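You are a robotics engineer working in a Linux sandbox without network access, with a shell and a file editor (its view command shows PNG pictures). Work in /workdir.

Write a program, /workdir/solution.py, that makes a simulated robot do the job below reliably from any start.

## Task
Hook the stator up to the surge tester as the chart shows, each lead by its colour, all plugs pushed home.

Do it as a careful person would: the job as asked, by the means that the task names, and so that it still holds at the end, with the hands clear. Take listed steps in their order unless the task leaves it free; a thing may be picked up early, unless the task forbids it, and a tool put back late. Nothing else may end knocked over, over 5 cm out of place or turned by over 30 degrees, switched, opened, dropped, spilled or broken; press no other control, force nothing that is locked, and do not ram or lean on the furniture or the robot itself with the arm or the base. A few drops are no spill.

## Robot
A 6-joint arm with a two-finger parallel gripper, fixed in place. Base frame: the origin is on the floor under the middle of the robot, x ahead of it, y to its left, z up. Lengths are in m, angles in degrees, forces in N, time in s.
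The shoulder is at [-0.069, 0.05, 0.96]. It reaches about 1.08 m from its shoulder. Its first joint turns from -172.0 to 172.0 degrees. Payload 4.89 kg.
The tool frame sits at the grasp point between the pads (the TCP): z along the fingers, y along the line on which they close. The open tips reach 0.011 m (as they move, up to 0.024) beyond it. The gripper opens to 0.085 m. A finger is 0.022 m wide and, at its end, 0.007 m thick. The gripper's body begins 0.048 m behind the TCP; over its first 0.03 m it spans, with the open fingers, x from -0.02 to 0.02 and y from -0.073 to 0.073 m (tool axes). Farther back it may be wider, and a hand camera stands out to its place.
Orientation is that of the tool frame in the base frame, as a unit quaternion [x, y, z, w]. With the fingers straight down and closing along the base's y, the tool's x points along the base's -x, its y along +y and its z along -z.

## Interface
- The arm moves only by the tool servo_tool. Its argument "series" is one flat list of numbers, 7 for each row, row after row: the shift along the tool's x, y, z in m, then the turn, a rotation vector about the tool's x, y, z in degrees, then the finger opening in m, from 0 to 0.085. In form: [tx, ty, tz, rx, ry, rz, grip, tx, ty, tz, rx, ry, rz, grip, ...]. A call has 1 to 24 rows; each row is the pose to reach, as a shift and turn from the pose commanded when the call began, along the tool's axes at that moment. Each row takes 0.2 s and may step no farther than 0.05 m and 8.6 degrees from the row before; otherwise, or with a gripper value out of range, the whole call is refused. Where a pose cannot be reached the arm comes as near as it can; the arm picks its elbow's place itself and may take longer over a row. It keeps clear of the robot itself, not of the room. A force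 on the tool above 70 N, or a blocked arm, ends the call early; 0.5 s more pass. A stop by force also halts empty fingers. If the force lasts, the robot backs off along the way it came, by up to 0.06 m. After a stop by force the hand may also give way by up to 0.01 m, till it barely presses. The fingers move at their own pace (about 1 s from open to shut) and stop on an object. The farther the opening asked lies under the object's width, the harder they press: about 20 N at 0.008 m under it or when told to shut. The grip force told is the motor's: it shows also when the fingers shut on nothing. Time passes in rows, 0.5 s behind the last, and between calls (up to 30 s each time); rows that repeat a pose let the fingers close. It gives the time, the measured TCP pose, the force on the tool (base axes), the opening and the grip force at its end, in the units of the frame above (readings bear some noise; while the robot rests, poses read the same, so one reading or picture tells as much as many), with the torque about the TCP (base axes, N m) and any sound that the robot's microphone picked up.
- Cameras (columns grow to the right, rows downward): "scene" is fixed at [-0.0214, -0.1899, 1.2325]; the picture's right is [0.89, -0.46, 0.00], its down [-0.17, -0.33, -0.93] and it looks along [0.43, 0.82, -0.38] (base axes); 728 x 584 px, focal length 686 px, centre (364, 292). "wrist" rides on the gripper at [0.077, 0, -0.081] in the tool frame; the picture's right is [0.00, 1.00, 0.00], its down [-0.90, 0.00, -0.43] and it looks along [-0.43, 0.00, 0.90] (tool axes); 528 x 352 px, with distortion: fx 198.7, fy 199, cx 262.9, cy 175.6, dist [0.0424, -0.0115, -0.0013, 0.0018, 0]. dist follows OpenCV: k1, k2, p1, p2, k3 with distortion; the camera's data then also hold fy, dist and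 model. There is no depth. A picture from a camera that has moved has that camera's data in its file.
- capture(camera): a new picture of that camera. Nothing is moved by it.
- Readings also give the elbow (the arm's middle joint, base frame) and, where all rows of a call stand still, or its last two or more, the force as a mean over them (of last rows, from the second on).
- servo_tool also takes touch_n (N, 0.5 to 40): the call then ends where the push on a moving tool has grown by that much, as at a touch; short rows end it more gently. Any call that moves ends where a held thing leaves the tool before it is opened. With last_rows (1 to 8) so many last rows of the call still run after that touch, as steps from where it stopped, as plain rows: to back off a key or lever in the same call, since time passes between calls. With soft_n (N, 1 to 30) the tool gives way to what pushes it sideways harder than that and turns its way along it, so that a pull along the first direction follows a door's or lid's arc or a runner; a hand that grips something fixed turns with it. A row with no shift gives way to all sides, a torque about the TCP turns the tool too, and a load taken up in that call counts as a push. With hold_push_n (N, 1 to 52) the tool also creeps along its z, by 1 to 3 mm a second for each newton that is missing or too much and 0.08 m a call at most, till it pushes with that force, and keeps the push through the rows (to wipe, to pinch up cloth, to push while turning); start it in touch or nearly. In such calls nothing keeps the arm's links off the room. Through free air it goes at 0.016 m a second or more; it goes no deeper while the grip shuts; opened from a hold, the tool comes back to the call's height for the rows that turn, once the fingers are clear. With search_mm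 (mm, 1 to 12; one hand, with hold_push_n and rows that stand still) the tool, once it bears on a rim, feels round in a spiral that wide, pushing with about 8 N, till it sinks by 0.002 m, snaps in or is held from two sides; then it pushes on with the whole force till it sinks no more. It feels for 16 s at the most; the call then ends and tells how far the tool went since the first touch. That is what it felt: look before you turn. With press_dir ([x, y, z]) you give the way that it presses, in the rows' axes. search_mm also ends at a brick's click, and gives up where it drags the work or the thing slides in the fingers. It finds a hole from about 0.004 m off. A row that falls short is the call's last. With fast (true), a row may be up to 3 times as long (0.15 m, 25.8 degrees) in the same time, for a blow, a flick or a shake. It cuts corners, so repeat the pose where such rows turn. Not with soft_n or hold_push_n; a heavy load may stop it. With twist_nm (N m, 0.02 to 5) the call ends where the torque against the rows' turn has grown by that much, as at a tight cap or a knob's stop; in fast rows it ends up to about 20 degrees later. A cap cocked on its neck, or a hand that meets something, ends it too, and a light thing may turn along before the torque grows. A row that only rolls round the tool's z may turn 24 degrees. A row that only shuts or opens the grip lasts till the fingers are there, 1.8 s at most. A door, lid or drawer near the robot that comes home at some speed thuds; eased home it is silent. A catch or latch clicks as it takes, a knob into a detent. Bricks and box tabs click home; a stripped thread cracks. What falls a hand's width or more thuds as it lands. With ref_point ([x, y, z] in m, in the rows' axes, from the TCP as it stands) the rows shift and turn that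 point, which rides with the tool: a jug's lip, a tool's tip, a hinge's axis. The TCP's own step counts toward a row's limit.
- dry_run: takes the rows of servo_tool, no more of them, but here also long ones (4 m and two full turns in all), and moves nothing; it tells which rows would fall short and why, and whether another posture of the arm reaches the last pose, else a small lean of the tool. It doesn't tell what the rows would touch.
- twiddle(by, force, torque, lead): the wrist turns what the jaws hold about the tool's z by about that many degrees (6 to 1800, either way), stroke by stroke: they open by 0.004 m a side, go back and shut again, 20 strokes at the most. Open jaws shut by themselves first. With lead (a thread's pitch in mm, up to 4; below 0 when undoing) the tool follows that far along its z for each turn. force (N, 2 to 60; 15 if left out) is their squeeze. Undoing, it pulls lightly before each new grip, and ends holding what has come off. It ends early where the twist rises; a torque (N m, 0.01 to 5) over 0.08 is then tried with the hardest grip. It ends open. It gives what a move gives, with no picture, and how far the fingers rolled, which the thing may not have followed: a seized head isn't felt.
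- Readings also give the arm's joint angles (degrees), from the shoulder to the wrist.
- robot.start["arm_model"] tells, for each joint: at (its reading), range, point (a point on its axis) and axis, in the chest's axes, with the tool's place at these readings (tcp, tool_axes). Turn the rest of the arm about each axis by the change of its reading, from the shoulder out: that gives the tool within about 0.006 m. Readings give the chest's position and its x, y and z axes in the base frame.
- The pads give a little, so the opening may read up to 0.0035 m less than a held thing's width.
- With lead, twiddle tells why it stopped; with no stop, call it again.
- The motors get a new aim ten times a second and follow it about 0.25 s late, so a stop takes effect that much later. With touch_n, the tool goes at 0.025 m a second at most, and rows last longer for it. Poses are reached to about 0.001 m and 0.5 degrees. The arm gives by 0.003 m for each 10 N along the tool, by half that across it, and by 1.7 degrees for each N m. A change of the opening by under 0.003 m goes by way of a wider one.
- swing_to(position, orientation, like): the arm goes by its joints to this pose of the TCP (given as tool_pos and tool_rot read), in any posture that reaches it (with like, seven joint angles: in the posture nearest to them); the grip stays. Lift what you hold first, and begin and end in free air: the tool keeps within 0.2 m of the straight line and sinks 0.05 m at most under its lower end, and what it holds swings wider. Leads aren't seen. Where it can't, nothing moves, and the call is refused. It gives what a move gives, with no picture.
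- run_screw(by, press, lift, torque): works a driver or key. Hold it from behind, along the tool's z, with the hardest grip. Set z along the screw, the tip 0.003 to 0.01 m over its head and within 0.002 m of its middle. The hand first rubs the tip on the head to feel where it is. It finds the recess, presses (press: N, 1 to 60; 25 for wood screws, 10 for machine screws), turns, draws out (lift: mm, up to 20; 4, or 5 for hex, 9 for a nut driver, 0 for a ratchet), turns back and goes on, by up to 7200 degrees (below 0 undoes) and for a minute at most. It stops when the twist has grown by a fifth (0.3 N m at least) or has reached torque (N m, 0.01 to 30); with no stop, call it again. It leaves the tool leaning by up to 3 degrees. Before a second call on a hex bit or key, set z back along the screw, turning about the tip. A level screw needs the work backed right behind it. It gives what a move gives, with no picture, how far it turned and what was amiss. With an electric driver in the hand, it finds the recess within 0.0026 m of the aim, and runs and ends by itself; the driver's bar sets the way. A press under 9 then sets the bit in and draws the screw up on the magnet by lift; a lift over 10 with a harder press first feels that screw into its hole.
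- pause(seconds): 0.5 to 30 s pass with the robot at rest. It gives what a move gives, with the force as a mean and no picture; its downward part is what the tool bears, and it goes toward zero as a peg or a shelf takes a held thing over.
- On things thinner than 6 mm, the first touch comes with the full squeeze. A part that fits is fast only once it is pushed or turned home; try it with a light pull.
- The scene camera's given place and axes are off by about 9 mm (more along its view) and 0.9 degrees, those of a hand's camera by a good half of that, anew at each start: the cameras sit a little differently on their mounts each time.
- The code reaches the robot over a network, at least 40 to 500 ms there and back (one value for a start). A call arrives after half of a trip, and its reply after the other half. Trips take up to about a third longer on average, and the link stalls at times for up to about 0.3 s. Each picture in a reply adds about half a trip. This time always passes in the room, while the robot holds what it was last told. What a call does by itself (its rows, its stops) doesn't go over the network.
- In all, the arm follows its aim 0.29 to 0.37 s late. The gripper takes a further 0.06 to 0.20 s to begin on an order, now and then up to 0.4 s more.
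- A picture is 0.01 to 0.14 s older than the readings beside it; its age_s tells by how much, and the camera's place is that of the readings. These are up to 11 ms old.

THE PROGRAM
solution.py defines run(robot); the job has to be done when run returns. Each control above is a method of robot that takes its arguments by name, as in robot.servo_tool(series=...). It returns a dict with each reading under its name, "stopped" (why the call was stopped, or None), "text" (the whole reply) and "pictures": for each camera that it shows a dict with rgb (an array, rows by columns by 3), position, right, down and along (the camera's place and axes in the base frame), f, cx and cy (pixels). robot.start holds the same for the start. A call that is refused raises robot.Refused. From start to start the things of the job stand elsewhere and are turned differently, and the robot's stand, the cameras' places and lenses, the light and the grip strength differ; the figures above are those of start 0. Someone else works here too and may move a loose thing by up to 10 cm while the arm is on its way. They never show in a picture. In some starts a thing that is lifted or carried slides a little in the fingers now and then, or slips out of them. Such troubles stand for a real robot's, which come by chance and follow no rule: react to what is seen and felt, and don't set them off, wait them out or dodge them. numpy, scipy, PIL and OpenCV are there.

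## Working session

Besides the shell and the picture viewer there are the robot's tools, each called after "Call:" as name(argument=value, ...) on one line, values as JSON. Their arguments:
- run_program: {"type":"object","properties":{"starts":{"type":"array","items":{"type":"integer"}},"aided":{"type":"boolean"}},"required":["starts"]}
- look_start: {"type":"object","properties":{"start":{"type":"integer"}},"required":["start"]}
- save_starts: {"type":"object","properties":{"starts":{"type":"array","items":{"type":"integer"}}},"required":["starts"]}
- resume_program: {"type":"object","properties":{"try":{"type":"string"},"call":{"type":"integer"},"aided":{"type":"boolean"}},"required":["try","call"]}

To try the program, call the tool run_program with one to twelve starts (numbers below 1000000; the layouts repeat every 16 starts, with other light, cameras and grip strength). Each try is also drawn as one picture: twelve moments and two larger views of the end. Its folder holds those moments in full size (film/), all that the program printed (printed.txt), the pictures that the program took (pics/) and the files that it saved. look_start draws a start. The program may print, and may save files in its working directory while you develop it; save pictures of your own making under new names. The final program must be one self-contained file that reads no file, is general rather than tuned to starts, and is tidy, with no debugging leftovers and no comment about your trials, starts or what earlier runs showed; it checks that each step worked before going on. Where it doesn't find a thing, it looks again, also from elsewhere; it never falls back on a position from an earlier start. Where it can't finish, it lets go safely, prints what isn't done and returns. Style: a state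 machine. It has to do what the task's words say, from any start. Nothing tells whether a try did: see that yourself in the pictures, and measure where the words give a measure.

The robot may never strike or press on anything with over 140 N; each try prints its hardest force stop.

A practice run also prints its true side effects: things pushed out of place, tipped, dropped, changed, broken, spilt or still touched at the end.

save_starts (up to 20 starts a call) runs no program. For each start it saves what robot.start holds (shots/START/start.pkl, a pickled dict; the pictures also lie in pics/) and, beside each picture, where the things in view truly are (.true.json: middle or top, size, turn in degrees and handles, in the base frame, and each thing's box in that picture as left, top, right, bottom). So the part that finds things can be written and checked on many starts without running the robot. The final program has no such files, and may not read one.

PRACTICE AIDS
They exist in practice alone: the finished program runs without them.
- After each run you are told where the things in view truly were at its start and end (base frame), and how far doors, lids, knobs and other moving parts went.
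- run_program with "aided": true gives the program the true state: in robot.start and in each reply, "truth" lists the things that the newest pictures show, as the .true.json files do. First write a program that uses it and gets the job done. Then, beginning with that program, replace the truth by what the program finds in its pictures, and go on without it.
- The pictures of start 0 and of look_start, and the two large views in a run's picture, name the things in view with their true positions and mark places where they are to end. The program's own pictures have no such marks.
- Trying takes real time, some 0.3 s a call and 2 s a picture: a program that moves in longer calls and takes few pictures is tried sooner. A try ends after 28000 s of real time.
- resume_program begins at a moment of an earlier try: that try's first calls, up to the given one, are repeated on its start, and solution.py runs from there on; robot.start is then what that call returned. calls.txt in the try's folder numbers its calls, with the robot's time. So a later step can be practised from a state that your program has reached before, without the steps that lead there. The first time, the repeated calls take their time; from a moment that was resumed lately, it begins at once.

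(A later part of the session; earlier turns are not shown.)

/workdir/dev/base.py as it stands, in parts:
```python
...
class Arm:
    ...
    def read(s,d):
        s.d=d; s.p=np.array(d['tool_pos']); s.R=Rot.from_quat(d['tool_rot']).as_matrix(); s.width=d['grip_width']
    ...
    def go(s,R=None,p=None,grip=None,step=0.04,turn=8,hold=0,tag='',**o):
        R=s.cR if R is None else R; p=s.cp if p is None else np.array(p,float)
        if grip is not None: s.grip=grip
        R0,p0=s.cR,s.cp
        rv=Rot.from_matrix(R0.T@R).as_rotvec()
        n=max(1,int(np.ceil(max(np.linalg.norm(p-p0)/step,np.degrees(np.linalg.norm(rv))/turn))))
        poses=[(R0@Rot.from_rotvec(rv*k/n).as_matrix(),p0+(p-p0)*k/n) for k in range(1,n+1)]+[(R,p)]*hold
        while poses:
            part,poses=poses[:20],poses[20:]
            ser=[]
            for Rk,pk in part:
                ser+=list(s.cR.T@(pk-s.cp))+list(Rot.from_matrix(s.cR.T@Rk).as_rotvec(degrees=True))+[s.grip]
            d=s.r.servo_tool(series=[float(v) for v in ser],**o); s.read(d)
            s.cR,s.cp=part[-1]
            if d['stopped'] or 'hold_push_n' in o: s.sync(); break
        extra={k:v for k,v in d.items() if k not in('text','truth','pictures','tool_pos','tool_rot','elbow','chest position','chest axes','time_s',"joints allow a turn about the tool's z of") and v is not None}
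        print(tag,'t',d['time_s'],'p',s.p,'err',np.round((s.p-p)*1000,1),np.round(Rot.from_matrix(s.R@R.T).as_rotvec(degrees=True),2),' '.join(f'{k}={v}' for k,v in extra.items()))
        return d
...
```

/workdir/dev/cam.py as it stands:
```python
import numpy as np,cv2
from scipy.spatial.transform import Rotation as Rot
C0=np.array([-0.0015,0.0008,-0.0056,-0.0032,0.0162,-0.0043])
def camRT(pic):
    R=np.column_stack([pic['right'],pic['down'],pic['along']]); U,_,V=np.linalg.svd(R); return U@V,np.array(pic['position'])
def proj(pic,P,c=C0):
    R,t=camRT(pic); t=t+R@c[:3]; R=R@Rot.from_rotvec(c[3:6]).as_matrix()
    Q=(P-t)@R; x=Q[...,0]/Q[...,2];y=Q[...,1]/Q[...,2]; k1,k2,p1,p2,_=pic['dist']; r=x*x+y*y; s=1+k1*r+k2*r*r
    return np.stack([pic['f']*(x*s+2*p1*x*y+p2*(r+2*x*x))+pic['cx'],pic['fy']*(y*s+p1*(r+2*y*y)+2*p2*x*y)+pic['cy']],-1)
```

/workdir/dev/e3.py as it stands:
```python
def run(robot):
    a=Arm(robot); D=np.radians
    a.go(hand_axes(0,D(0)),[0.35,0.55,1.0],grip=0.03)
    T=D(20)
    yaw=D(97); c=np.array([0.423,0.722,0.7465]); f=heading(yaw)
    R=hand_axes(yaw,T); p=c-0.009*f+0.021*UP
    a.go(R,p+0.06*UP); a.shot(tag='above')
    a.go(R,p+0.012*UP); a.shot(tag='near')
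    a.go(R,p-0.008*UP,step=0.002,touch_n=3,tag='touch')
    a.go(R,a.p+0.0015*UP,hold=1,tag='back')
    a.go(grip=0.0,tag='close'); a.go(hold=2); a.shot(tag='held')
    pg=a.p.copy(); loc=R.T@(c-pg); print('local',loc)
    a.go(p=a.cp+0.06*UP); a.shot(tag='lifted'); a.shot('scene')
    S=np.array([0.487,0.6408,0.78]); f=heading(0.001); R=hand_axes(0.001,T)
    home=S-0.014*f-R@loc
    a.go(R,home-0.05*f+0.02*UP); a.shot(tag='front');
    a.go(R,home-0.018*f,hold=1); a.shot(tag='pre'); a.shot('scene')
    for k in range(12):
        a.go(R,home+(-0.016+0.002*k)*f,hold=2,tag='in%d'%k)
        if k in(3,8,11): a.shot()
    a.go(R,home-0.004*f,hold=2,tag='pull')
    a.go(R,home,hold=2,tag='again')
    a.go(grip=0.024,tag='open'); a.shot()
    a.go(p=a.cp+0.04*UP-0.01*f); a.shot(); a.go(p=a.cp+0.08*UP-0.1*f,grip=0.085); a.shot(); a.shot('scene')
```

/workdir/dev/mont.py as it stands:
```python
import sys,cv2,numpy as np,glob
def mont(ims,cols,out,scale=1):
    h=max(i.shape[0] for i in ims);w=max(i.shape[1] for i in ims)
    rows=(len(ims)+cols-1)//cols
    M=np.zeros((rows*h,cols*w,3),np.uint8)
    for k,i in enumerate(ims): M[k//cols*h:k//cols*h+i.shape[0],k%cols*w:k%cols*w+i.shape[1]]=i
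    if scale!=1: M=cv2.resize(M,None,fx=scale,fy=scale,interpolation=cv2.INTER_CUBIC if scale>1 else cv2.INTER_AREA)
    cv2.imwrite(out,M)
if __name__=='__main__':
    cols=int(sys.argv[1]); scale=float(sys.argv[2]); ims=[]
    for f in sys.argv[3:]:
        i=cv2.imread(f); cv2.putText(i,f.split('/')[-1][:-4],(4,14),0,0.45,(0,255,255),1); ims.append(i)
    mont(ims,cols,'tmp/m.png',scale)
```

```bash
cd /workdir; sed 's/joint angles.*\]//; s/wrist_torque/T/; s/grip_//g' runs/005_start0/printed.txt;  python3 dev/mont.py 3 1 $(ls runs/005_start0/pics/*_wrist.png | sed -n 2,13p)
```

```text
 t 2.8 p [0.3502 0.5503 1.0006] err [0.2 0.3 0.6] [0. 0. 0.] force=[-0.3, 0.3, 0.1] T=[0.02, -0.01, 0.01] width=0.0304 force=0.1 
 t 6.4 p [0.4222 0.711  0.8319] err [-1.9 -2.1  4.4] [-0.6   0.15 -1.53] stopped=stopped in row 13: the force on the tool passed its limit at 70 N (the readings are from after the stop); the commanded pose is now the measured one force=[-0.4, -0.5, 0.3] T=[0.0, -0.03, 0.02] width=0.0298 force=0.1  stops so far=1, the hardest at 70 N stopped in row 13=the force on the tool passed its limit at 70 N (the readings are from after the stop); the commanded pose is now the measured one
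 t 7.8 p [0.4208 0.7122 0.8276] err [-3.3 -0.9 48.1] [-0.56 -0.57 -1.17] stopped=stopped in row 2: the force on the tool passed its limit at 70 N (the readings are from after the stop); the commanded pose is now the measured one force=[-2.4, -0.8, 1.1] T=[0.01, -0.15, -0.13] width=0.0298 force=0.1  stops so far=2, the hardest at 70 N stopped in row 2=the force on the tool passed its limit at 70 N (the readings are from after the stop); the commanded pose is now the measured one
touch t 9.4 p [0.4204 0.7124 0.8262] err [-3.7 -0.7 66.7] [-0.65 -0.49 -1.15] stopped=stopped in row 3: the force on the tool changed by as much as was asked; the commanded pose now lies on the row's line, as far along as the tool got force=[-5.3, -0.5, 0.8] T=[0.0, -0.25, -0.13] width=0.0297 force=0.0  stops so far=2, the hardest at 70 N stopped in row 3=the force on the tool changed by as much as was asked; the commanded pose now lies on the row's line, as far along as the tool got
back t 10.6 p [0.4195 0.7121 0.8276] err [-0.9 -0.3 -0.1] [ 0.15  0.2  -0.13] force=[-5.4, -1.7, 1.3] T=[0.02, -0.31, -0.21] width=0.0297 force=0.0  stops so far=2, the hardest at 70 N
close t 12.9 p [0.4224 0.7119 0.8279] err [ 2.  -0.5  0.2] [ 0.37  0.61 -0.06] force=[0.3, -0.8, -0.1] mean force=[-0.63, -0.28, 0.11] T=[-0.01, 0.0, 0.01] width=0.0 force=16.7  stops so far=2, the hardest at 70 N
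 t 14.2 p [0.4224 0.7119 0.8279] err [ 2.  -0.5  0.2] [ 0.37  0.61 -0.06] force=[-0.1, 0.4, 0.1] mean force=[0.09, 0.12, 0.15] T=[-0.01, 0.02, -0.02] width=0.0 force=15.7  stops so far=2, the hardest at 70 N
local [ 0.018489   -0.00182641  0.07989463]
 t 15.8 p [0.4214 0.7111 0.8867] err [ 1.  -1.3 -1. ] [ 0.37  0.61 -0.06] force=[-0.1, 0.1, 0.6] T=[-0.02, 0.0, -0.01] width=0.0 force=16.2  stops so far=2, the hardest at 70 N
 t 19.7 p [0.4152 0.6423 0.8818] err [ 2.2 -0.3  0.4] [ 0.25  0.55 -0.13] force=[-0.4, -0.6, -0.4] T=[-0.02, 0.0, 0.02] width=0.0 force=16.1  stops so far=2, the hardest at 70 N
 t 21.2 p [0.4479 0.6406 0.861 ] err [ 2.9 -2.  -0.4] [ 0.11  0.55 -0.04] force=[0.1, 0.1, 1.2] T=[0.01, 0.01, -0.02] width=0.0 force=16.4  stops so far=2, the hardest at 70 N
in0 t 23.2 p [0.4502 0.641  0.861 ] err [ 3.2 -1.6 -0.4] [0.09 0.55 0.08] force=[-0.5, 0.7, -0.4] mean force=[-0.06, -0.05, 0.1] T=[0.01, 0.04, 0.01] width=0.0 force=16.3  stops so far=2, the hardest at 70 N
in1 t 24.6 p [0.4515 0.6412 0.8609] err [ 2.5 -1.4 -0.5] [0.09 0.42 0.08] force=[0.5, -0.4, 0.4] mean force=[0.19, -0.07, -0.01] T=[0.02, 0.01, -0.01] width=0.0 force=16.0  stops so far=2, the hardest at 70 N
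in2 t 26.0 p [0.4532 0.6405 0.861 ] err [ 2.2 -2.1 -0.4] [0.09 0.55 0.08] force=[0.4, -0.3, 0.0] mean force=[-0.3, 0.06, -0.13] T=[0.0, 0.02, 0.01] width=0.0 force=16.2  stops so far=2, the hardest at 70 N
in3 t 27.4 p [0.4545 0.6408 0.8614] err [ 1.5 -1.8  0. ] [0.09 0.55 0.08] force=[-0.6, 0.4, -0.8] mean force=[0.02, -0.02, 0.14] T=[0.0, -0.02, -0.02] width=0.0 force=16.5  stops so far=2, the hardest at 70 N
in4 t 29.1 p [0.457  0.6411 0.8613] err [ 2.  -1.5 -0.1] [0.09 0.55 0.08] force=[0.1, 0.0, -0.6] mean force=[0.01, -0.04, 0.02] T=[-0.02, -0.01, 0.0] width=0.0 force=16.9  stops so far=2, the hardest at 70 N
in5 t 30.5 p [0.4588 0.6423 0.8612] err [ 1.8 -0.3 -0.2] [0.09 0.55 0.08] force=[0.1, 0.5, -0.2] mean force=[-0.18, -0.16, -0.09] T=[0.01, 0.03, 0.0] width=0.0 force=15.9  stops so far=2, the hardest at 70 N
in6 t 31.9 p [0.4589 0.6424 0.8613] err [-0.1 -0.2 -0.1] [0.09 0.66 0.08] force=[-5.5, -0.4, -0.1] mean force=[-5.57, -0.6, 0.56] T=[0.01, 0.09, -0.03] width=0.0 force=9.8  stops so far=2, the hardest at 70 N
in7 t 33.3 p [0.459  0.6424 0.8614] err [-2.  -0.2  0. ] [-0.02  1.    0.06] force=[-12.1, -1.4, 0.3] mean force=[-11.57, -2.02, 0.98] T=[-0.01, 0.2, -0.05] width=0.0 force=10.4  stops so far=2, the hardest at 70 N
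in8 t 34.7 p [0.4591 0.6425 0.8614] err [-3.9 -0.1  0. ] [-0.13  1.24  0.04] force=[-15.6, -3.8, 1.3] mean force=[-15.32, -4.03, 1.36] T=[-0.06, 0.26, -0.08] width=0.0 force=10.3  stops so far=2, the hardest at 70 N
in9 t 36.3 p [0.4592 0.6425 0.8615] err [-5.8 -0.1  0.1] [-0.13  1.36  0.04] force=[-20.8, -5.5, 4.0] mean force=[-20.95, -5.34, 3.74] T=[-0.12, 0.36, -0.1] width=0.0 force=10.1  stops so far=2, the hardest at 70 N
in10 t 37.7 p [0.4621 0.6429 0.8614] err [-4.9  0.3  0. ] [-0.15  1.36  0.15] force=[-19.7, -4.8, 3.5] mean force=[-19.89, -4.38, 3.18] T=[-0.08, 0.32, -0.1] width=0.0 force=9.6  stops so far=2, the hardest at 70 N
in11 t 39.1 p [0.4644 0.6427 0.8616] err [-4.6  0.1  0.2] [-0.04  1.36  0.17] force=[-19.4, -2.9, 2.1] mean force=[-20.93, -3.48, 3.09] T=[-0.05, 0.32, -0.04] width=0.0 force=10.0  stops so far=2, the hardest at 70 N
pull t 40.9 p [0.4613 0.642  0.8615] err [ 2.3 -0.6  0.1] [0.09 0.42 0.08] force=[0.2, -0.8, 0.0] mean force=[-0.04, 0.01, -0.49] T=[-0.02, 0.0, -0.02] width=0.0 force=16.4  stops so far=2, the hardest at 70 N
again t 42.3 p [0.464  0.6423 0.8612] err [ 1.  -0.3 -0.2] [0.09 0.66 0.08] force=[-2.7, -0.9, 0.0] mean force=[-2.1, -0.2, -0.08] T=[-0.02, 0.04, 0.0] width=0.0 force=10.1  stops so far=2, the hardest at 70 N
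open t 43.7 p [0.4641 0.6424 0.8611] err [ 1.1 -0.2 -0.3] [-0.02  0.77  0.06] force=[-3.3, -1.4, -0.3] mean force=[-4.22, -1.86, -0.06] T=[-0.05, 0.07, 0.01] width=0.0241 force=0.0  stops so far=2, the hardest at 70 N
 t 45.1 p [0.4557 0.6433 0.9005] err [ 2.7  0.7 -0.9] [0.09 0.55 0.08] force=[-1.2, 0.4, -0.5] T=[-0.01, 0.01, 0.01] width=0.0241 force=0.0  stops so far=2, the hardest at 70 N
 t 47.0 p [0.3559 0.642  0.9837] err [ 2.9 -0.5  2.3] [0.34 0.42 0.  ] force=[0.1, 0.0, -0.9] T=[-0.02, 0.0, 0.02] width=0.0852 force=0.1  stops so far=2, the hardest at 70 N
```

View /workdir/tmp/m.png

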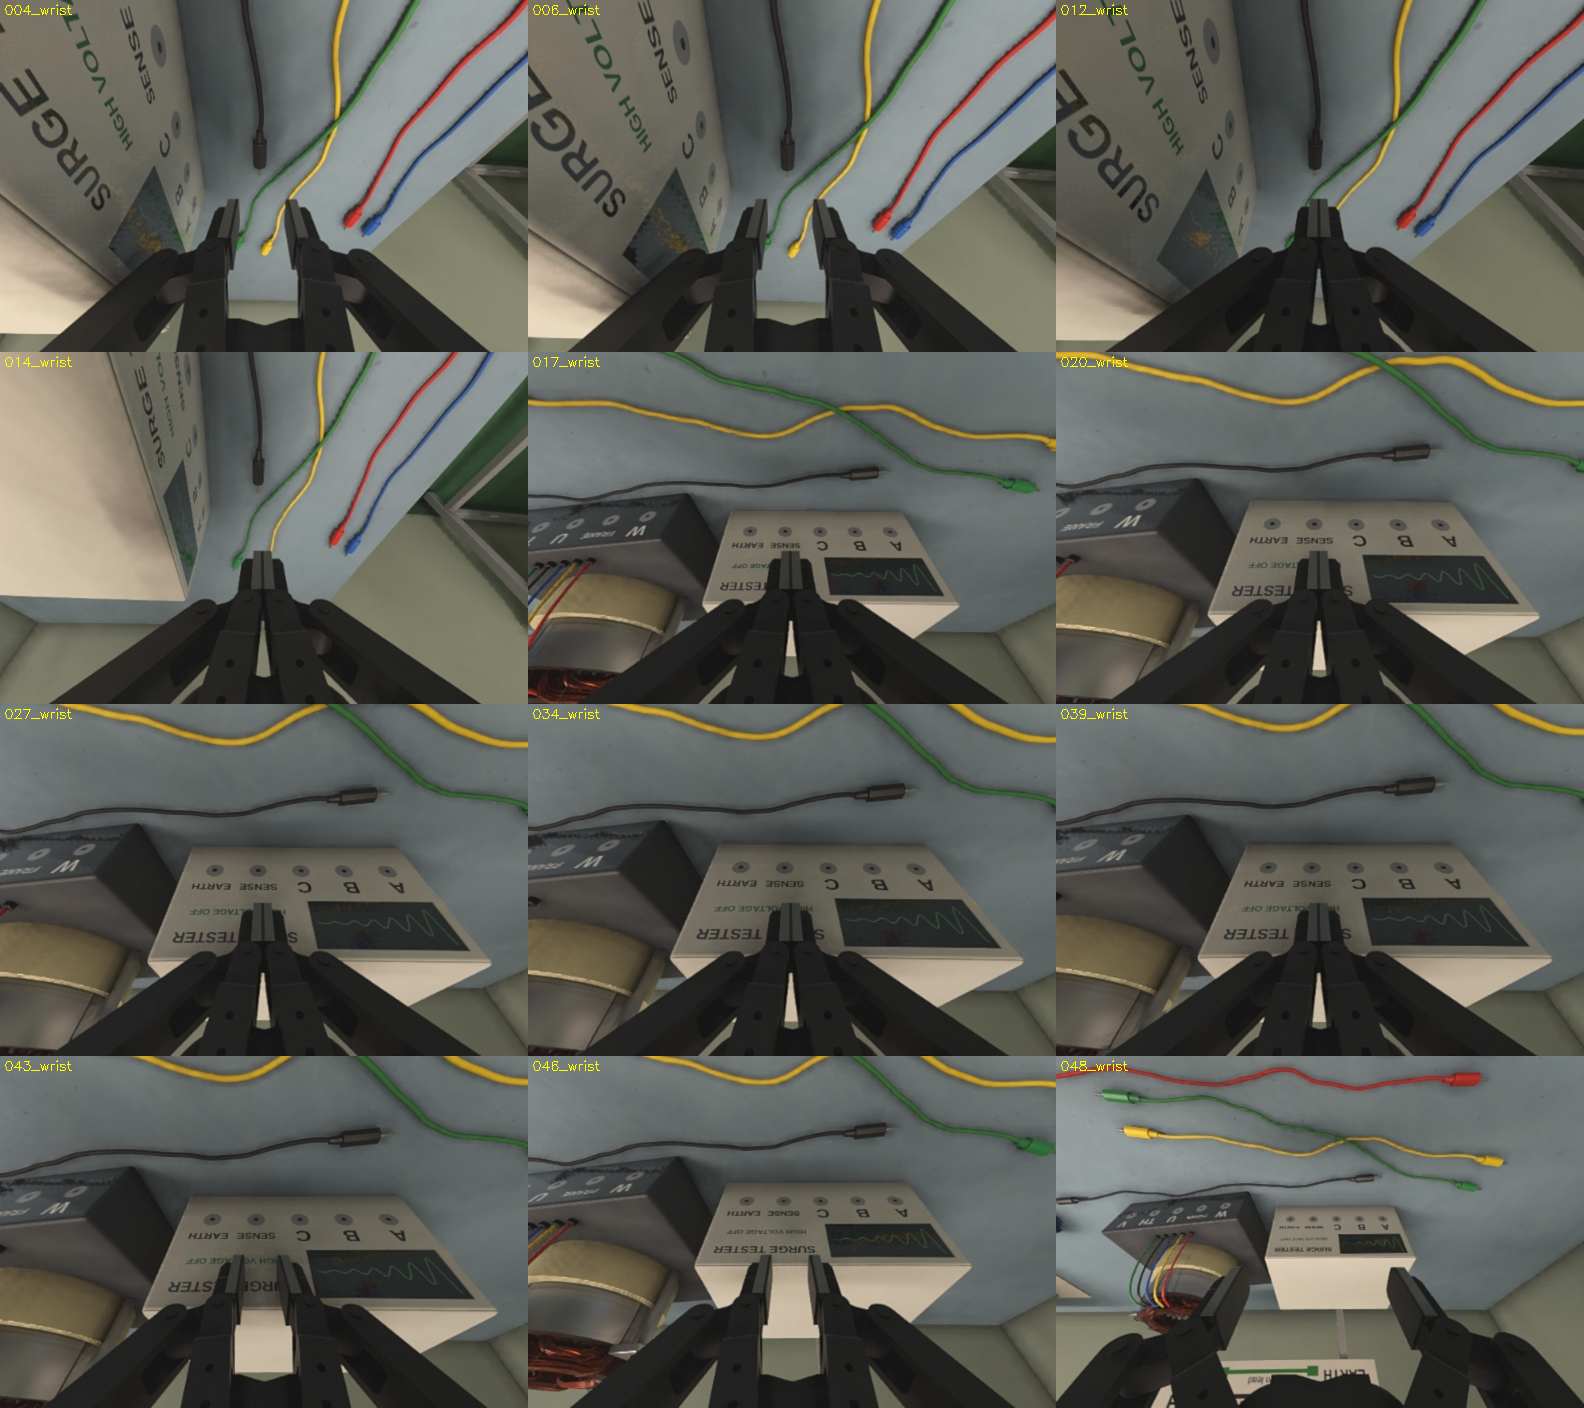

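```bash
cd /workdir; python3 - <<'E'
import sys; sys.path.insert(0,'dev')
from cam import *; import pickle
from scipy.optimize import least_squares
L=[l for l in pickle.load(open('runs/003_start0/log.pkl','rb')) if l['cam']=='wrist']
def socks(b,i):
    x,y,yaw=b; u=np.array([np.sin(yaw),-np.cos(yaw),0]); return np.array([x,y,0.78])+np.outer((np.array(i)-2)*.04,u)
obs=[(6,[4,3,2,1,0],[(141,219),(200,219),(259,219),(317,219),(375,219)]),(1,[3,2,1],[(215,210),(258,210),(301,210)]),(5,[4,3,2],[(350,184),(396,166),(458,143)])]
r=least_squares(lambda v:np.concatenate([(proj(L[k]['pic'],socks(v,i))-uv).ravel() for k,i,uv in obs]),[.48,.68,0]); print(r.x,r.fun.round(1))
E
python3 - <<'E'
import re
s=open('/workdir/dev/base.py').read()
s=s.replace("""extra={k:v for k,v in d.items() if k not in('text','truth','pictures','tool_pos','tool_rot','elbow','chest position','chest axes','time_s',"joints allow a turn about the tool's z of") and v is not None}""","""extra={k.replace('grip_','g').replace('wrist_torque','T'):v for k,v in d.items() if k not in('text','truth','pictures','tool_pos','tool_rot','elbow','chest position','chest axes','time_s','joint angles','stops so far',"joints allow a turn about the tool's z of") and v is not None and not k.startswith('stopped in') and not (k=='force' and 'mean force' in d)}""")
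open('/workdir/dev/base.py','w').write(s)
E
sed -i 's/yaw=D(97); c=np.array(\[0.423,0.722,0.7465\])/yaw=D(91); c=np.array([0.296,0.815,0.7465])/; s/S=np.array(\[0.487,0.6408,0.78\])/S=np.array([0.4825,0.7578,0.78])/' dev/e3.py; cat dev/base.py dev/e3.py > solution.py
```

```text
[ 0.47591716  0.67811946 -0.00093715] [ 0.  -0.   0.7 -0.5 -0.1 -0.7 -0.4 -0.7 -0.1 -0.5  0.3  0.4 -0.1  0.5
 -0.7  0.8 -0.1 -0.4  1.7 -0.4 -1.3  0.3]
```

```bash
cd /workdir; sed -i 's/S=np.array(\[0.4825,0.7578,0.78\])/S=np.array([0.4775,0.7578,0.78])/' dev/e3.py; cat dev/base.py dev/e3.py > solution.py
```

```text
(no output)
```

Call:
run_program(starts=[0], aided=true)

```text
start 0: the program ran to its end; ended at 47 s after 42 calls; force stops 0; side effects: none; picture: runs/006_start0/film.png
truly, at the start (base frame, m): red test lead middle [0.297, 0.558, 0.743]; red test plug middle [0.296, 0.816, 0.746], turned 3.0 degrees; red test plug middle [0.298, 0.3, 0.746], turned 7.0 degrees; yellow test lead middle [0.374, 0.655, 0.743]; yellow test plug middle [0.395, 0.909, 0.746], turned -7.0 degrees; yellow test plug middle [0.358, 0.4, 0.746], turned 170.0 degrees; blue test lead middle [0.266, 0.575, 0.743]; blue test plug middle [0.262, 0.833, 0.746], turned 3.0 degrees; blue test plug middle [0.269, 0.317, 0.746], turned 172.0 degrees; black test lead middle [0.449, 0.467, 0.743]; black test plug middle [0.423, 0.723, 0.746], turned 8.0 degrees; black test plug middle [0.474, 0.21, 0.746], turned 172.0 degrees; green test lead middle [0.366, 0.652, 0.744]; green test plug middle [0.439, 0.898, 0.746], turned 167.0 degrees; green test plug middle [0.318, 0.401, 0.746], turned -3.0 degrees
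truly, at the end (base frame, m): red test lead middle [0.336, 0.571, 0.75]; red test plug middle [0.464, 0.758, 0.78], turned -89.0 degrees; red test plug middle [0.297, 0.32, 0.747], turned 178.0 degrees; yellow test lead middle [0.374, 0.655, 0.743]; yellow test plug middle [0.395, 0.909, 0.746], turned -7.0 degrees; yellow test plug middle [0.358, 0.4, 0.746], turned 170.0 degrees; blue test lead middle [0.266, 0.575, 0.743]; blue test plug middle [0.262, 0.833, 0.746], turned 3.0 degrees; blue test plug middle [0.269, 0.317, 0.746], turned 172.0 degrees; black test lead middle [0.449, 0.467, 0.743]; black test plug middle [0.423, 0.723, 0.746], turned 8.0 degrees; black test plug middle [0.474, 0.21, 0.746], turned 172.0 degrees; green test lead middle [0.366, 0.652, 0.744]; green test plug middle [0.439, 0.898, 0.746], turned 167.0 degrees; green test plug middle [0.318, 0.401, 0.746], turned -3.0 degrees; surge tester middle [0.562, 0.677, 0.803], turned -90.0 degrees
 23.8 p [0.4403 0.7574 0.8008] err [ 0.3 -0.2  0.4] [-0.17  0.08  0.26] mean force=[0.0, -0.45, -0.05] T=[-0.02, -0.02, 0.0] gwidth=0.0126 gforce=19.9
in2 t 25.2 p [0.4424 0.7574 0.8004] err [ 0.4 -0.2  0. ] [-0.17  0.08  0.26] mean force=[-0.01, 0.04, -0.12] T=[-0.01, -0.02, 0.04] gwidth=0.0126 gforce=19.7
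in3 t 26.6 p [0.4437 0.7576 0.8006] err [-0.3 -0.   0.2] [-0.15  0.08  0.15] mean force=[-0.87, -0.55, 0.19] T=[0.0, 0.01, 0.02] gwidth=0.0126 gforce=19.4
in4 t 28.3 p [0.4453 0.7578 0.8005] err [-0.7  0.2  0.1] [-0.27  0.19  0.13] mean force=[-3.02, -1.42, 0.01] T=[-0.07, 0.05, -0.08] gwidth=0.0126 gforce=19.8
in5 t 29.7 p [0.4472 0.7579 0.8006] err [-0.8  0.3  0.2] [-0.27  0.19  0.13] mean force=[-2.79, -2.88, 0.31] T=[-0.05, 0.07, -0.08] gwidth=0.0126 gforce=19.8
in6 t 31.1 p [0.4486 0.7581 0.8007] err [-1.4  0.5  0.3] [-0.38  0.19  0.11] mean force=[-3.96, -3.35, 0.72] T=[-0.08, 0.06, -0.09] gwidth=0.0126 gforce=19.7
in7 t 32.5 p [0.4497 0.758  0.8007] err [-2.3  0.4  0.3] [-0.38  0.42  0.11] mean force=[-6.55, -3.27, 0.77] T=[-0.06, 0.06, -0.12] gwidth=0.0126 gforce=20.1
in8 t 33.9 p [0.4506 0.7583 0.8007] err [-3.4  0.7  0.3] [-0.47  0.55 -0.02] mean force=[-8.79, -5.69, 1.08] T=[-0.09, 0.14, -0.16] gwidth=0.0126 gforce=19.9
in9 t 35.5 p [0.4515 0.7581 0.8006] err [-4.5  0.5  0.2] [-0.47  0.55 -0.02] mean force=[-10.71, -5.24, 2.59] T=[-0.07, 0.16, -0.19] gwidth=0.0126 gforce=20.0
in10 t 37.0 p [0.4551 0.7582 0.8006] err [-2.9  0.6  0.2] [-0.36  0.42 -0.  ] mean force=[-8.15, -5.38, 1.76] T=[-0.11, 0.08, -0.16] gwidth=0.0126 gforce=19.8 heard=snap
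in11 t 38.3 p [0.4555 0.7582 0.8007] err [-4.5  0.6  0.3] [-0.49  0.66  0.09] mean force=[-10.88, -5.74, 0.61] T=[-0.08, 0.2, -0.15] gwidth=0.0126 gforce=19.5
pull t 40.0 p [0.4535 0.758  0.8006] err [3.5 0.4 0.2] [-0.15 -0.28  0.15] mean force=[7.51, -0.36, -0.63] T=[-0.01, -0.2, -0.03] gwidth=0.0126 gforce=19.9
again t 41.4 p [0.4536 0.7581 0.8008] err [-0.4  0.5  0.4] [-0.25  0.08  0.02] mean force=[-1.49, -3.16, 0.45] T=[-0.09, 0.01, -0.11] gwidth=0.0126 gforce=20.3
open t 42.8 p [0.4541 0.7589 0.8007] err [0.1 1.3 0.3] [-0.25  0.08  0.02] mean force=[-0.51, -0.37, 0.41] T=[0.02, -0.01, -0.01] gwidth=0.0236 gforce=0.0
 t 44.3 p [0.4439 0.7594 0.8398] err [-0.1  1.8 -0.6] [-0.25  0.08  0.02] force=[-0.3, 0.6, 0.1] T=[0.01, 0.02, 0.03] gwidth=0.0236 gforce=0.1
 t 46.2 p [0.3438 0.7595 0.9221] err [-0.2  2.   1.7] [-0.04 -0.04  0.17] force=[-0.1, 0.2, 0.3] T=[-0.02, -0.02, 0.0] gwidth=0.0854 gforce=0.0
```

```bash
cd /workdir; head -14 runs/006_start0/printed.txt | cut -c1-250;  python3 dev/mont.py 3 1 $(ls runs/006_start0/pics/*_wrist.png | sed -n 2,13p)
```

```text
 t 1.9 p [0.3509 0.5494 1.0007] err [ 0.9 -0.6  0.7] [0.   0.23 0.  ] force=[0.7, -0.3, 0.3] T=[0.0, 0.04, 0.01] gwidth=0.0303 gforce=0.2
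 t 5.2 p [0.2949 0.8057 0.8289] err [-1.3 -0.3  1.4] [ 0.05 -0.2   0.12] force=[0.1, -0.3, 0.2] T=[-0.03, -0.02, -0.03] gwidth=0.0303 gforce=0.1
 t 6.7 p [0.2965 0.8053 0.7804] err [ 0.3 -0.7  0.9] [ 0.13 -0.25 -0.06] force=[0.1, -0.4, -0.7] T=[-0.01, -0.03, 0.01] gwidth=0.0303 gforce=0.1
touch t 9.7 p [0.2963 0.8051 0.766 ] err [ 0.1 -0.9  6.5] [ 0.12 -0.09 -0.03] stopped=stopped in row 10: the force on the tool changed by as much as was asked; the commanded pose now lies on the row's line, as far along as the tool got force=[-0.4, 0
back t 10.9 p [0.2962 0.8054 0.7668] err [-0.1  0.3 -0.7] [ 0.13 -0.25 -0.06] force=[0.2, -0.4, 0.1] T=[0.0, -0.01, -0.02] gwidth=0.0303 gforce=0.0
close t 12.3 p [0.2963 0.8055 0.7669] err [ 0.   0.4 -0.6] [-0.29  0.16 -0.07] mean force=[0.04, -0.06, 0.08] T=[-0.04, 0.02, 0.01] gwidth=0.0126 gforce=19.7
 t 13.7 p [0.2963 0.8055 0.7669] err [ 0.   0.4 -0.6] [-0.29  0.16 -0.07] mean force=[-0.08, -0.01, 0.12] T=[0.01, 0.03, 0.02] gwidth=0.0126 gforce=19.9
local [-0.00195343  0.00013416  0.02242022]
 t 15.2 p [0.2949 0.8049 0.8261] err [-1.4 -0.2 -1.4] [-0.37  0.08 -0.08] force=[-0.4, -1.0, -0.1] T=[0.02, 0.0, 0.0] gwidth=0.0126 gforce=20.1
 t 18.9 p [0.4037 0.7587 0.8209] err [-0.3  1.1  0.5] [ 0.05 -0.04  0.3 ] force=[-0.7, 0.4, -0.4] T=[-0.02, 0.0, 0.0] gwidth=0.0126 gforce=19.7
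 t 20.4 p [0.4364 0.7576 0.8007] err [ 0.4 -0.   0.3] [-0.15  0.08  0.15] force=[0.5, 1.3, -0.4] T=[0.0, 0.03, 0.0] gwidth=0.0126 gforce=19.6
in0 t 22.4 p [0.4381 0.7575 0.8006] err [ 0.1 -0.1  0.2] [-0.17  0.08  0.26] mean force=[0.15, -0.06, -0.03] T=[-0.01, 0.02, -0.01] gwidth=0.0126 gforce=20.2
in1 t 23.8 p [0.4403 0.7574 0.8008] err [ 0.3 -0.2  0.4] [-0.17  0.08  0.26] mean force=[0.0, -0.45, -0.05] T=[-0.02, -0.02, 0.0] gwidth=0.0126 gforce=19.9
in2 t 25.2 p [0.4424 0.7574 0.8004] err [ 0.4 -0.2  0. ] [-0.17  0.08  0.26] mean force=[-0.01, 0.04, -0.12] T=[-0.01, -0.02, 0.04] gwidth=0.0126 gforce=19.7
```

View /workdir/tmp/m.png

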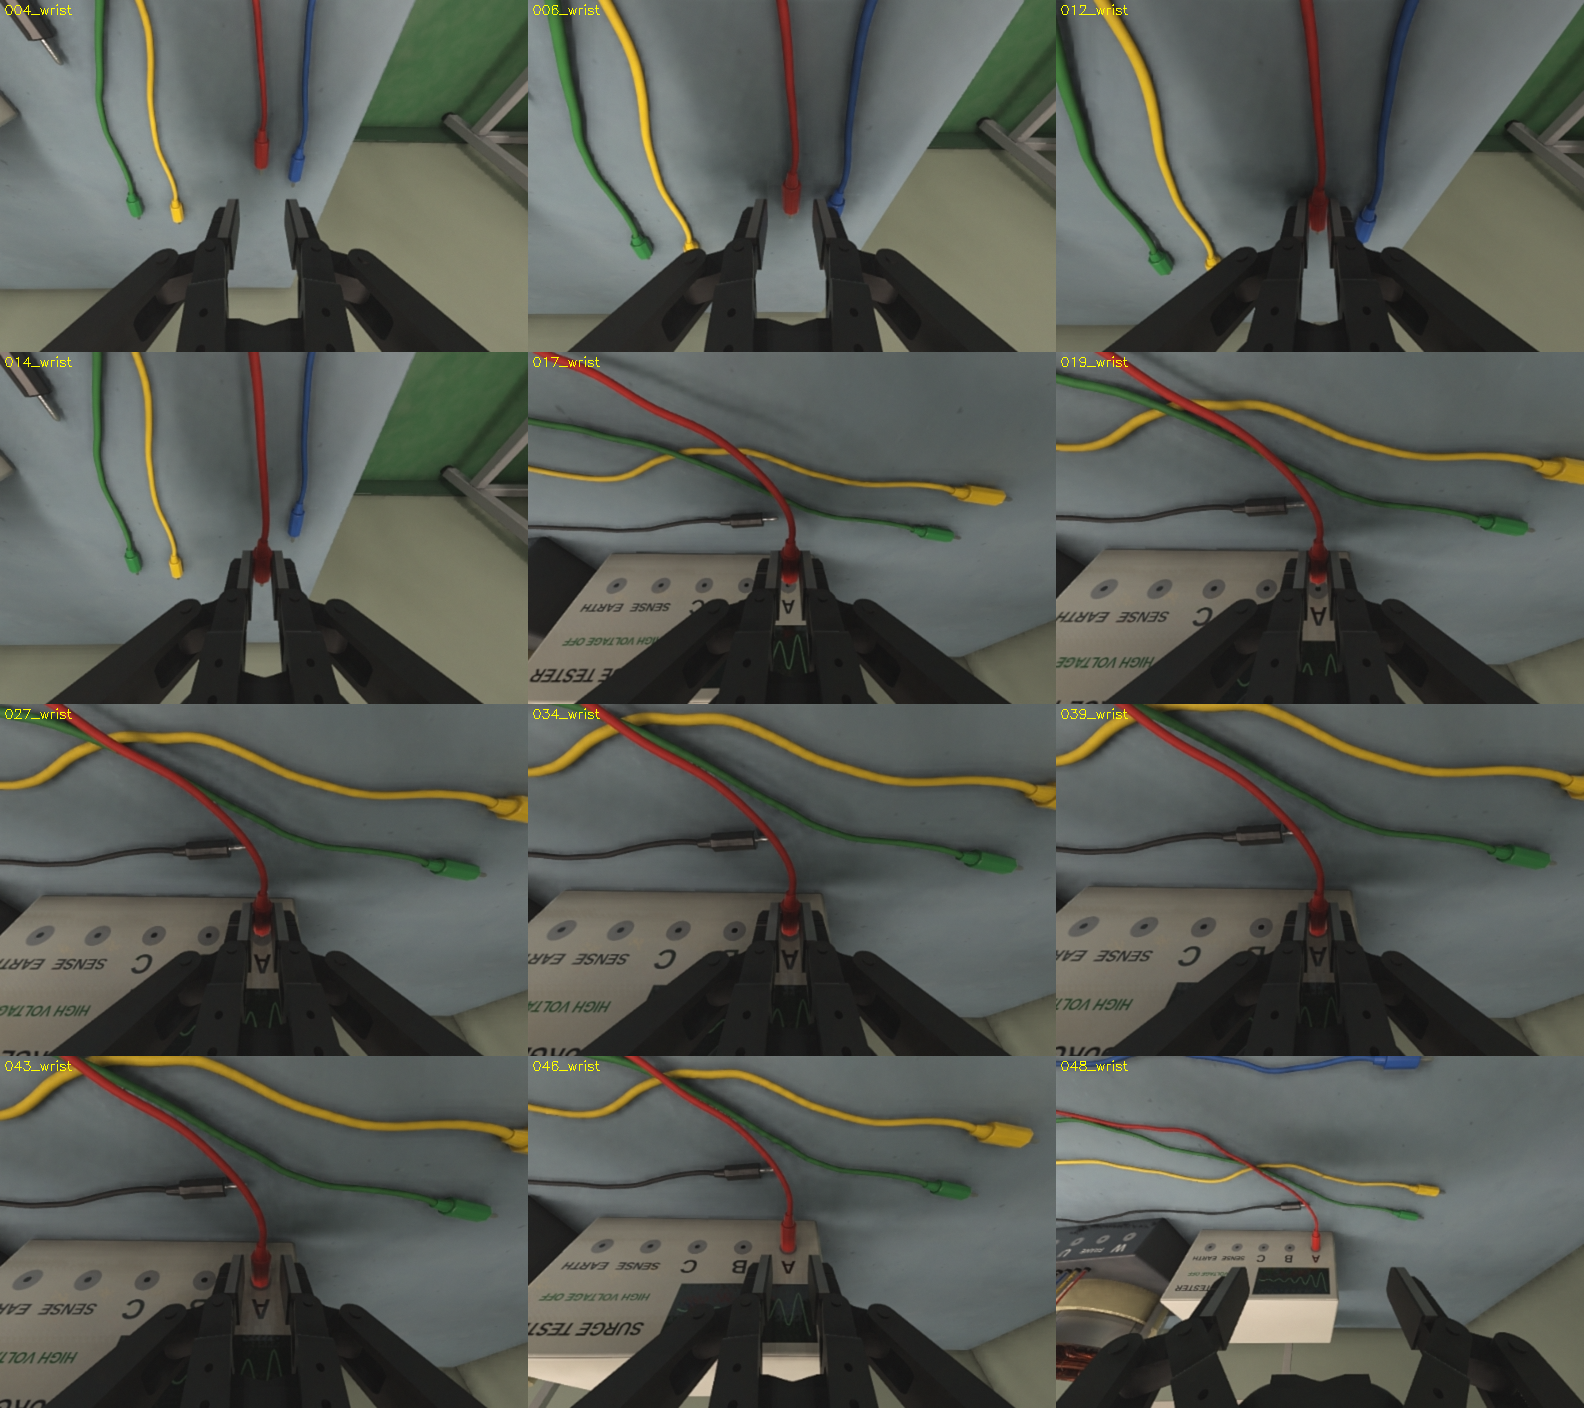

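Call:
save_starts(starts=[16,17,18,19,20,21,22,23,24,25,26,27,28,29,30,31,32,33,34,35])

```text
shots/16: start.pkl, pics/000_scene.true.json, pics/000_wrist.true.json
shots/17: start.pkl, pics/000_scene.true.json, pics/000_wrist.true.json
shots/18: start.pkl, pics/000_scene.true.json, pics/000_wrist.true.json
shots/19: start.pkl, pics/000_scene.true.json, pics/000_wrist.true.json
shots/20: start.pkl, pics/000_scene.true.json, pics/000_wrist.true.json
shots/21: start.pkl, pics/000_scene.true.json, pics/000_wrist.true.json
shots/22: start.pkl, pics/000_scene.true.json, pics/000_wrist.true.json
shots/23: start.pkl, pics/000_scene.true.json, pics/000_wrist.true.json
shots/24: start.pkl, pics/000_scene.true.json, pics/000_wrist.true.json
shots/25: start.pkl, pics/000_scene.true.json, pics/000_wrist.true.json
shots/26: start.pkl, pics/000_scene.true.json, pics/000_wrist.true.json
shots/27: start.pkl, pics/000_scene.true.json, pics/000_wrist.true.json
shots/28: start.pkl, pics/000_scene.true.json, pics/000_wrist.true.json
shots/29: start.pkl, pics/000_scene.true.json, pics/000_wrist.true.json
shots/30: start.pkl, pics/000_scene.true.json, pics/000_wrist.true.json
shots/31: start.pkl, pics/000_scene.true.json, pics/000_wrist.true.json
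shots/32: start.pkl, pics/000_scene.true.json, pics/000_wrist.true.json
shots/33: start.pkl, pics/000_scene.true.json, pics/000_wrist.true.json
shots/34: start.pkl, pics/000_scene.true.json, pics/000_wrist.true.json
shots/35: start.pkl, pics/000_scene.true.json, pics/000_wrist.true.json
```

Call:
save_starts(starts=[36,37,38,39,40,41,42,43,44,45,46,47,5001,77778,123459,654324,999989,314150,271831,161816])

```text
shots/36: start.pkl, pics/000_scene.true.json, pics/000_wrist.true.json
shots/37: start.pkl, pics/000_scene.true.json, pics/000_wrist.true.json
shots/38: start.pkl, pics/000_scene.true.json, pics/000_wrist.true.json
shots/39: start.pkl, pics/000_scene.true.json, pics/000_wrist.true.json
shots/40: start.pkl, pics/000_scene.true.json, pics/000_wrist.true.json
shots/41: start.pkl, pics/000_scene.true.json, pics/000_wrist.true.json
shots/42: start.pkl, pics/000_scene.true.json, pics/000_wrist.true.json
shots/43: start.pkl, pics/000_scene.true.json, pics/000_wrist.true.json
shots/44: start.pkl, pics/000_scene.true.json, pics/000_wrist.true.json
shots/45: start.pkl, pics/000_scene.true.json, pics/000_wrist.true.json
shots/46: start.pkl, pics/000_scene.true.json, pics/000_wrist.true.json
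shots/47: start.pkl, pics/000_scene.true.json, pics/000_wrist.true.json
shots/5001: start.pkl, pics/000_scene.true.json, pics/000_wrist.true.json
shots/77778: start.pkl, pics/000_scene.true.json, pics/000_wrist.true.json
shots/123459: start.pkl, pics/000_scene.true.json, pics/000_wrist.true.json
shots/654324: start.pkl, pics/000_scene.true.json, pics/000_wrist.true.json
shots/999989: start.pkl, pics/000_scene.true.json, pics/000_wrist.true.json
shots/314150: start.pkl, pics/000_scene.true.json, pics/000_wrist.true.json
shots/271831: start.pkl, pics/000_scene.true.json, pics/000_wrist.true.json
shots/161816: start.pkl, pics/000_scene.true.json, pics/000_wrist.true.json
```

```bash
cd /workdir; python3 dev/mont.py 4 0.5 $(for s in 16 17 32 33 21 37 26 42 5001 77778 123459 654324 999989 314150 271831 161816; do echo shots/$s/pics/000_scene.png; done); python3 -c "
import pickle,json,numpy as np
for s in [0,16,32,1,17,33,5,21,37,999989,10,26,42]:
    d=pickle.load(open(f'shots/{s}/start.pkl','rb'))
    p=d['pictures']['scene']
    t=json.load(open(f'shots/{s}/pics/000_scene.true.json'))
    print(s,d['tool_pos'],p['position'],p['f'],[x['centre'][:2] for x in t['things'] if x['name']=='red test plug'],[x['name'] for x in t['things'] if 'test ' not in x['name']])
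"
```

```text
0 [0.1372, 0.5678, 1.0689] [-0.0214 -0.1899  1.2325] 685.6 [[0.296, 0.816], [0.298, 0.3]] []
16 [0.0029, 0.4566, 1.068] [ 0.0467 -0.2517  1.1403] 677.5 [[0.296, 0.816], [0.298, 0.3]] []
32 [0.3399, 0.3497, 1.061] [ 0.2247 -0.294   1.1401] 658.3 [[0.296, 0.816], [0.298, 0.3]] ['small rotor']
1 [-0.0497, -0.558, 1.1289] [-0.501  -0.664   1.1694] 703.4 [[0.494, -0.353], [0.129, -0.718]] []
17 [0.4, -0.1882, 1.1279] [-0.1565 -0.7987  1.6608] 604.4 [[0.494, -0.353], [0.129, -0.718]] []
33 [0.0082, -0.4632, 1.1104] [-0.5171 -0.574   1.1094] 713.9 [[0.494, -0.353], [0.129, -0.718]] []
5 [0.36, -0.4795, 1.0713] [-0.4852 -0.6389  1.1194] 726.5 [[0.513, -0.333], [0.17, -0.713]] ['surge tester']
21 [0.2427, -0.5053, 1.1246] [-0.434  -0.8659  1.1685] 675.7 [[0.513, -0.333], [0.17, -0.713]] []
37 [-0.1862, -0.7533, 1.0252] [-0.4999 -1.1197  1.1389] 772.8 [[0.513, -0.333], [0.17, -0.713]] ['fan cowl']
999989 [0.0815, -0.5544, 1.1368] [-0.4494 -0.8289  1.1626] 688.5 [[0.513, -0.333], [0.17, -0.713]] []
10 [0.3983, 0.4646, 1.1017] [ 0.1375 -0.2058  1.439 ] 666.4 [[0.343, 0.786], [0.343, 0.27]] ['stator contact block']
26 [0.5194, 0.2633, 1.0732] [0.0149 1.0132 1.6031] 622.5 [[0.343, 0.786], [0.343, 0.27]] ['stator contact block']
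42 [0.3055, 0.5468, 1.1035] [ 0.113  -0.1803  1.4617] 674.7 [[0.343, 0.786], [0.343, 0.27]] ['surge tester']
```

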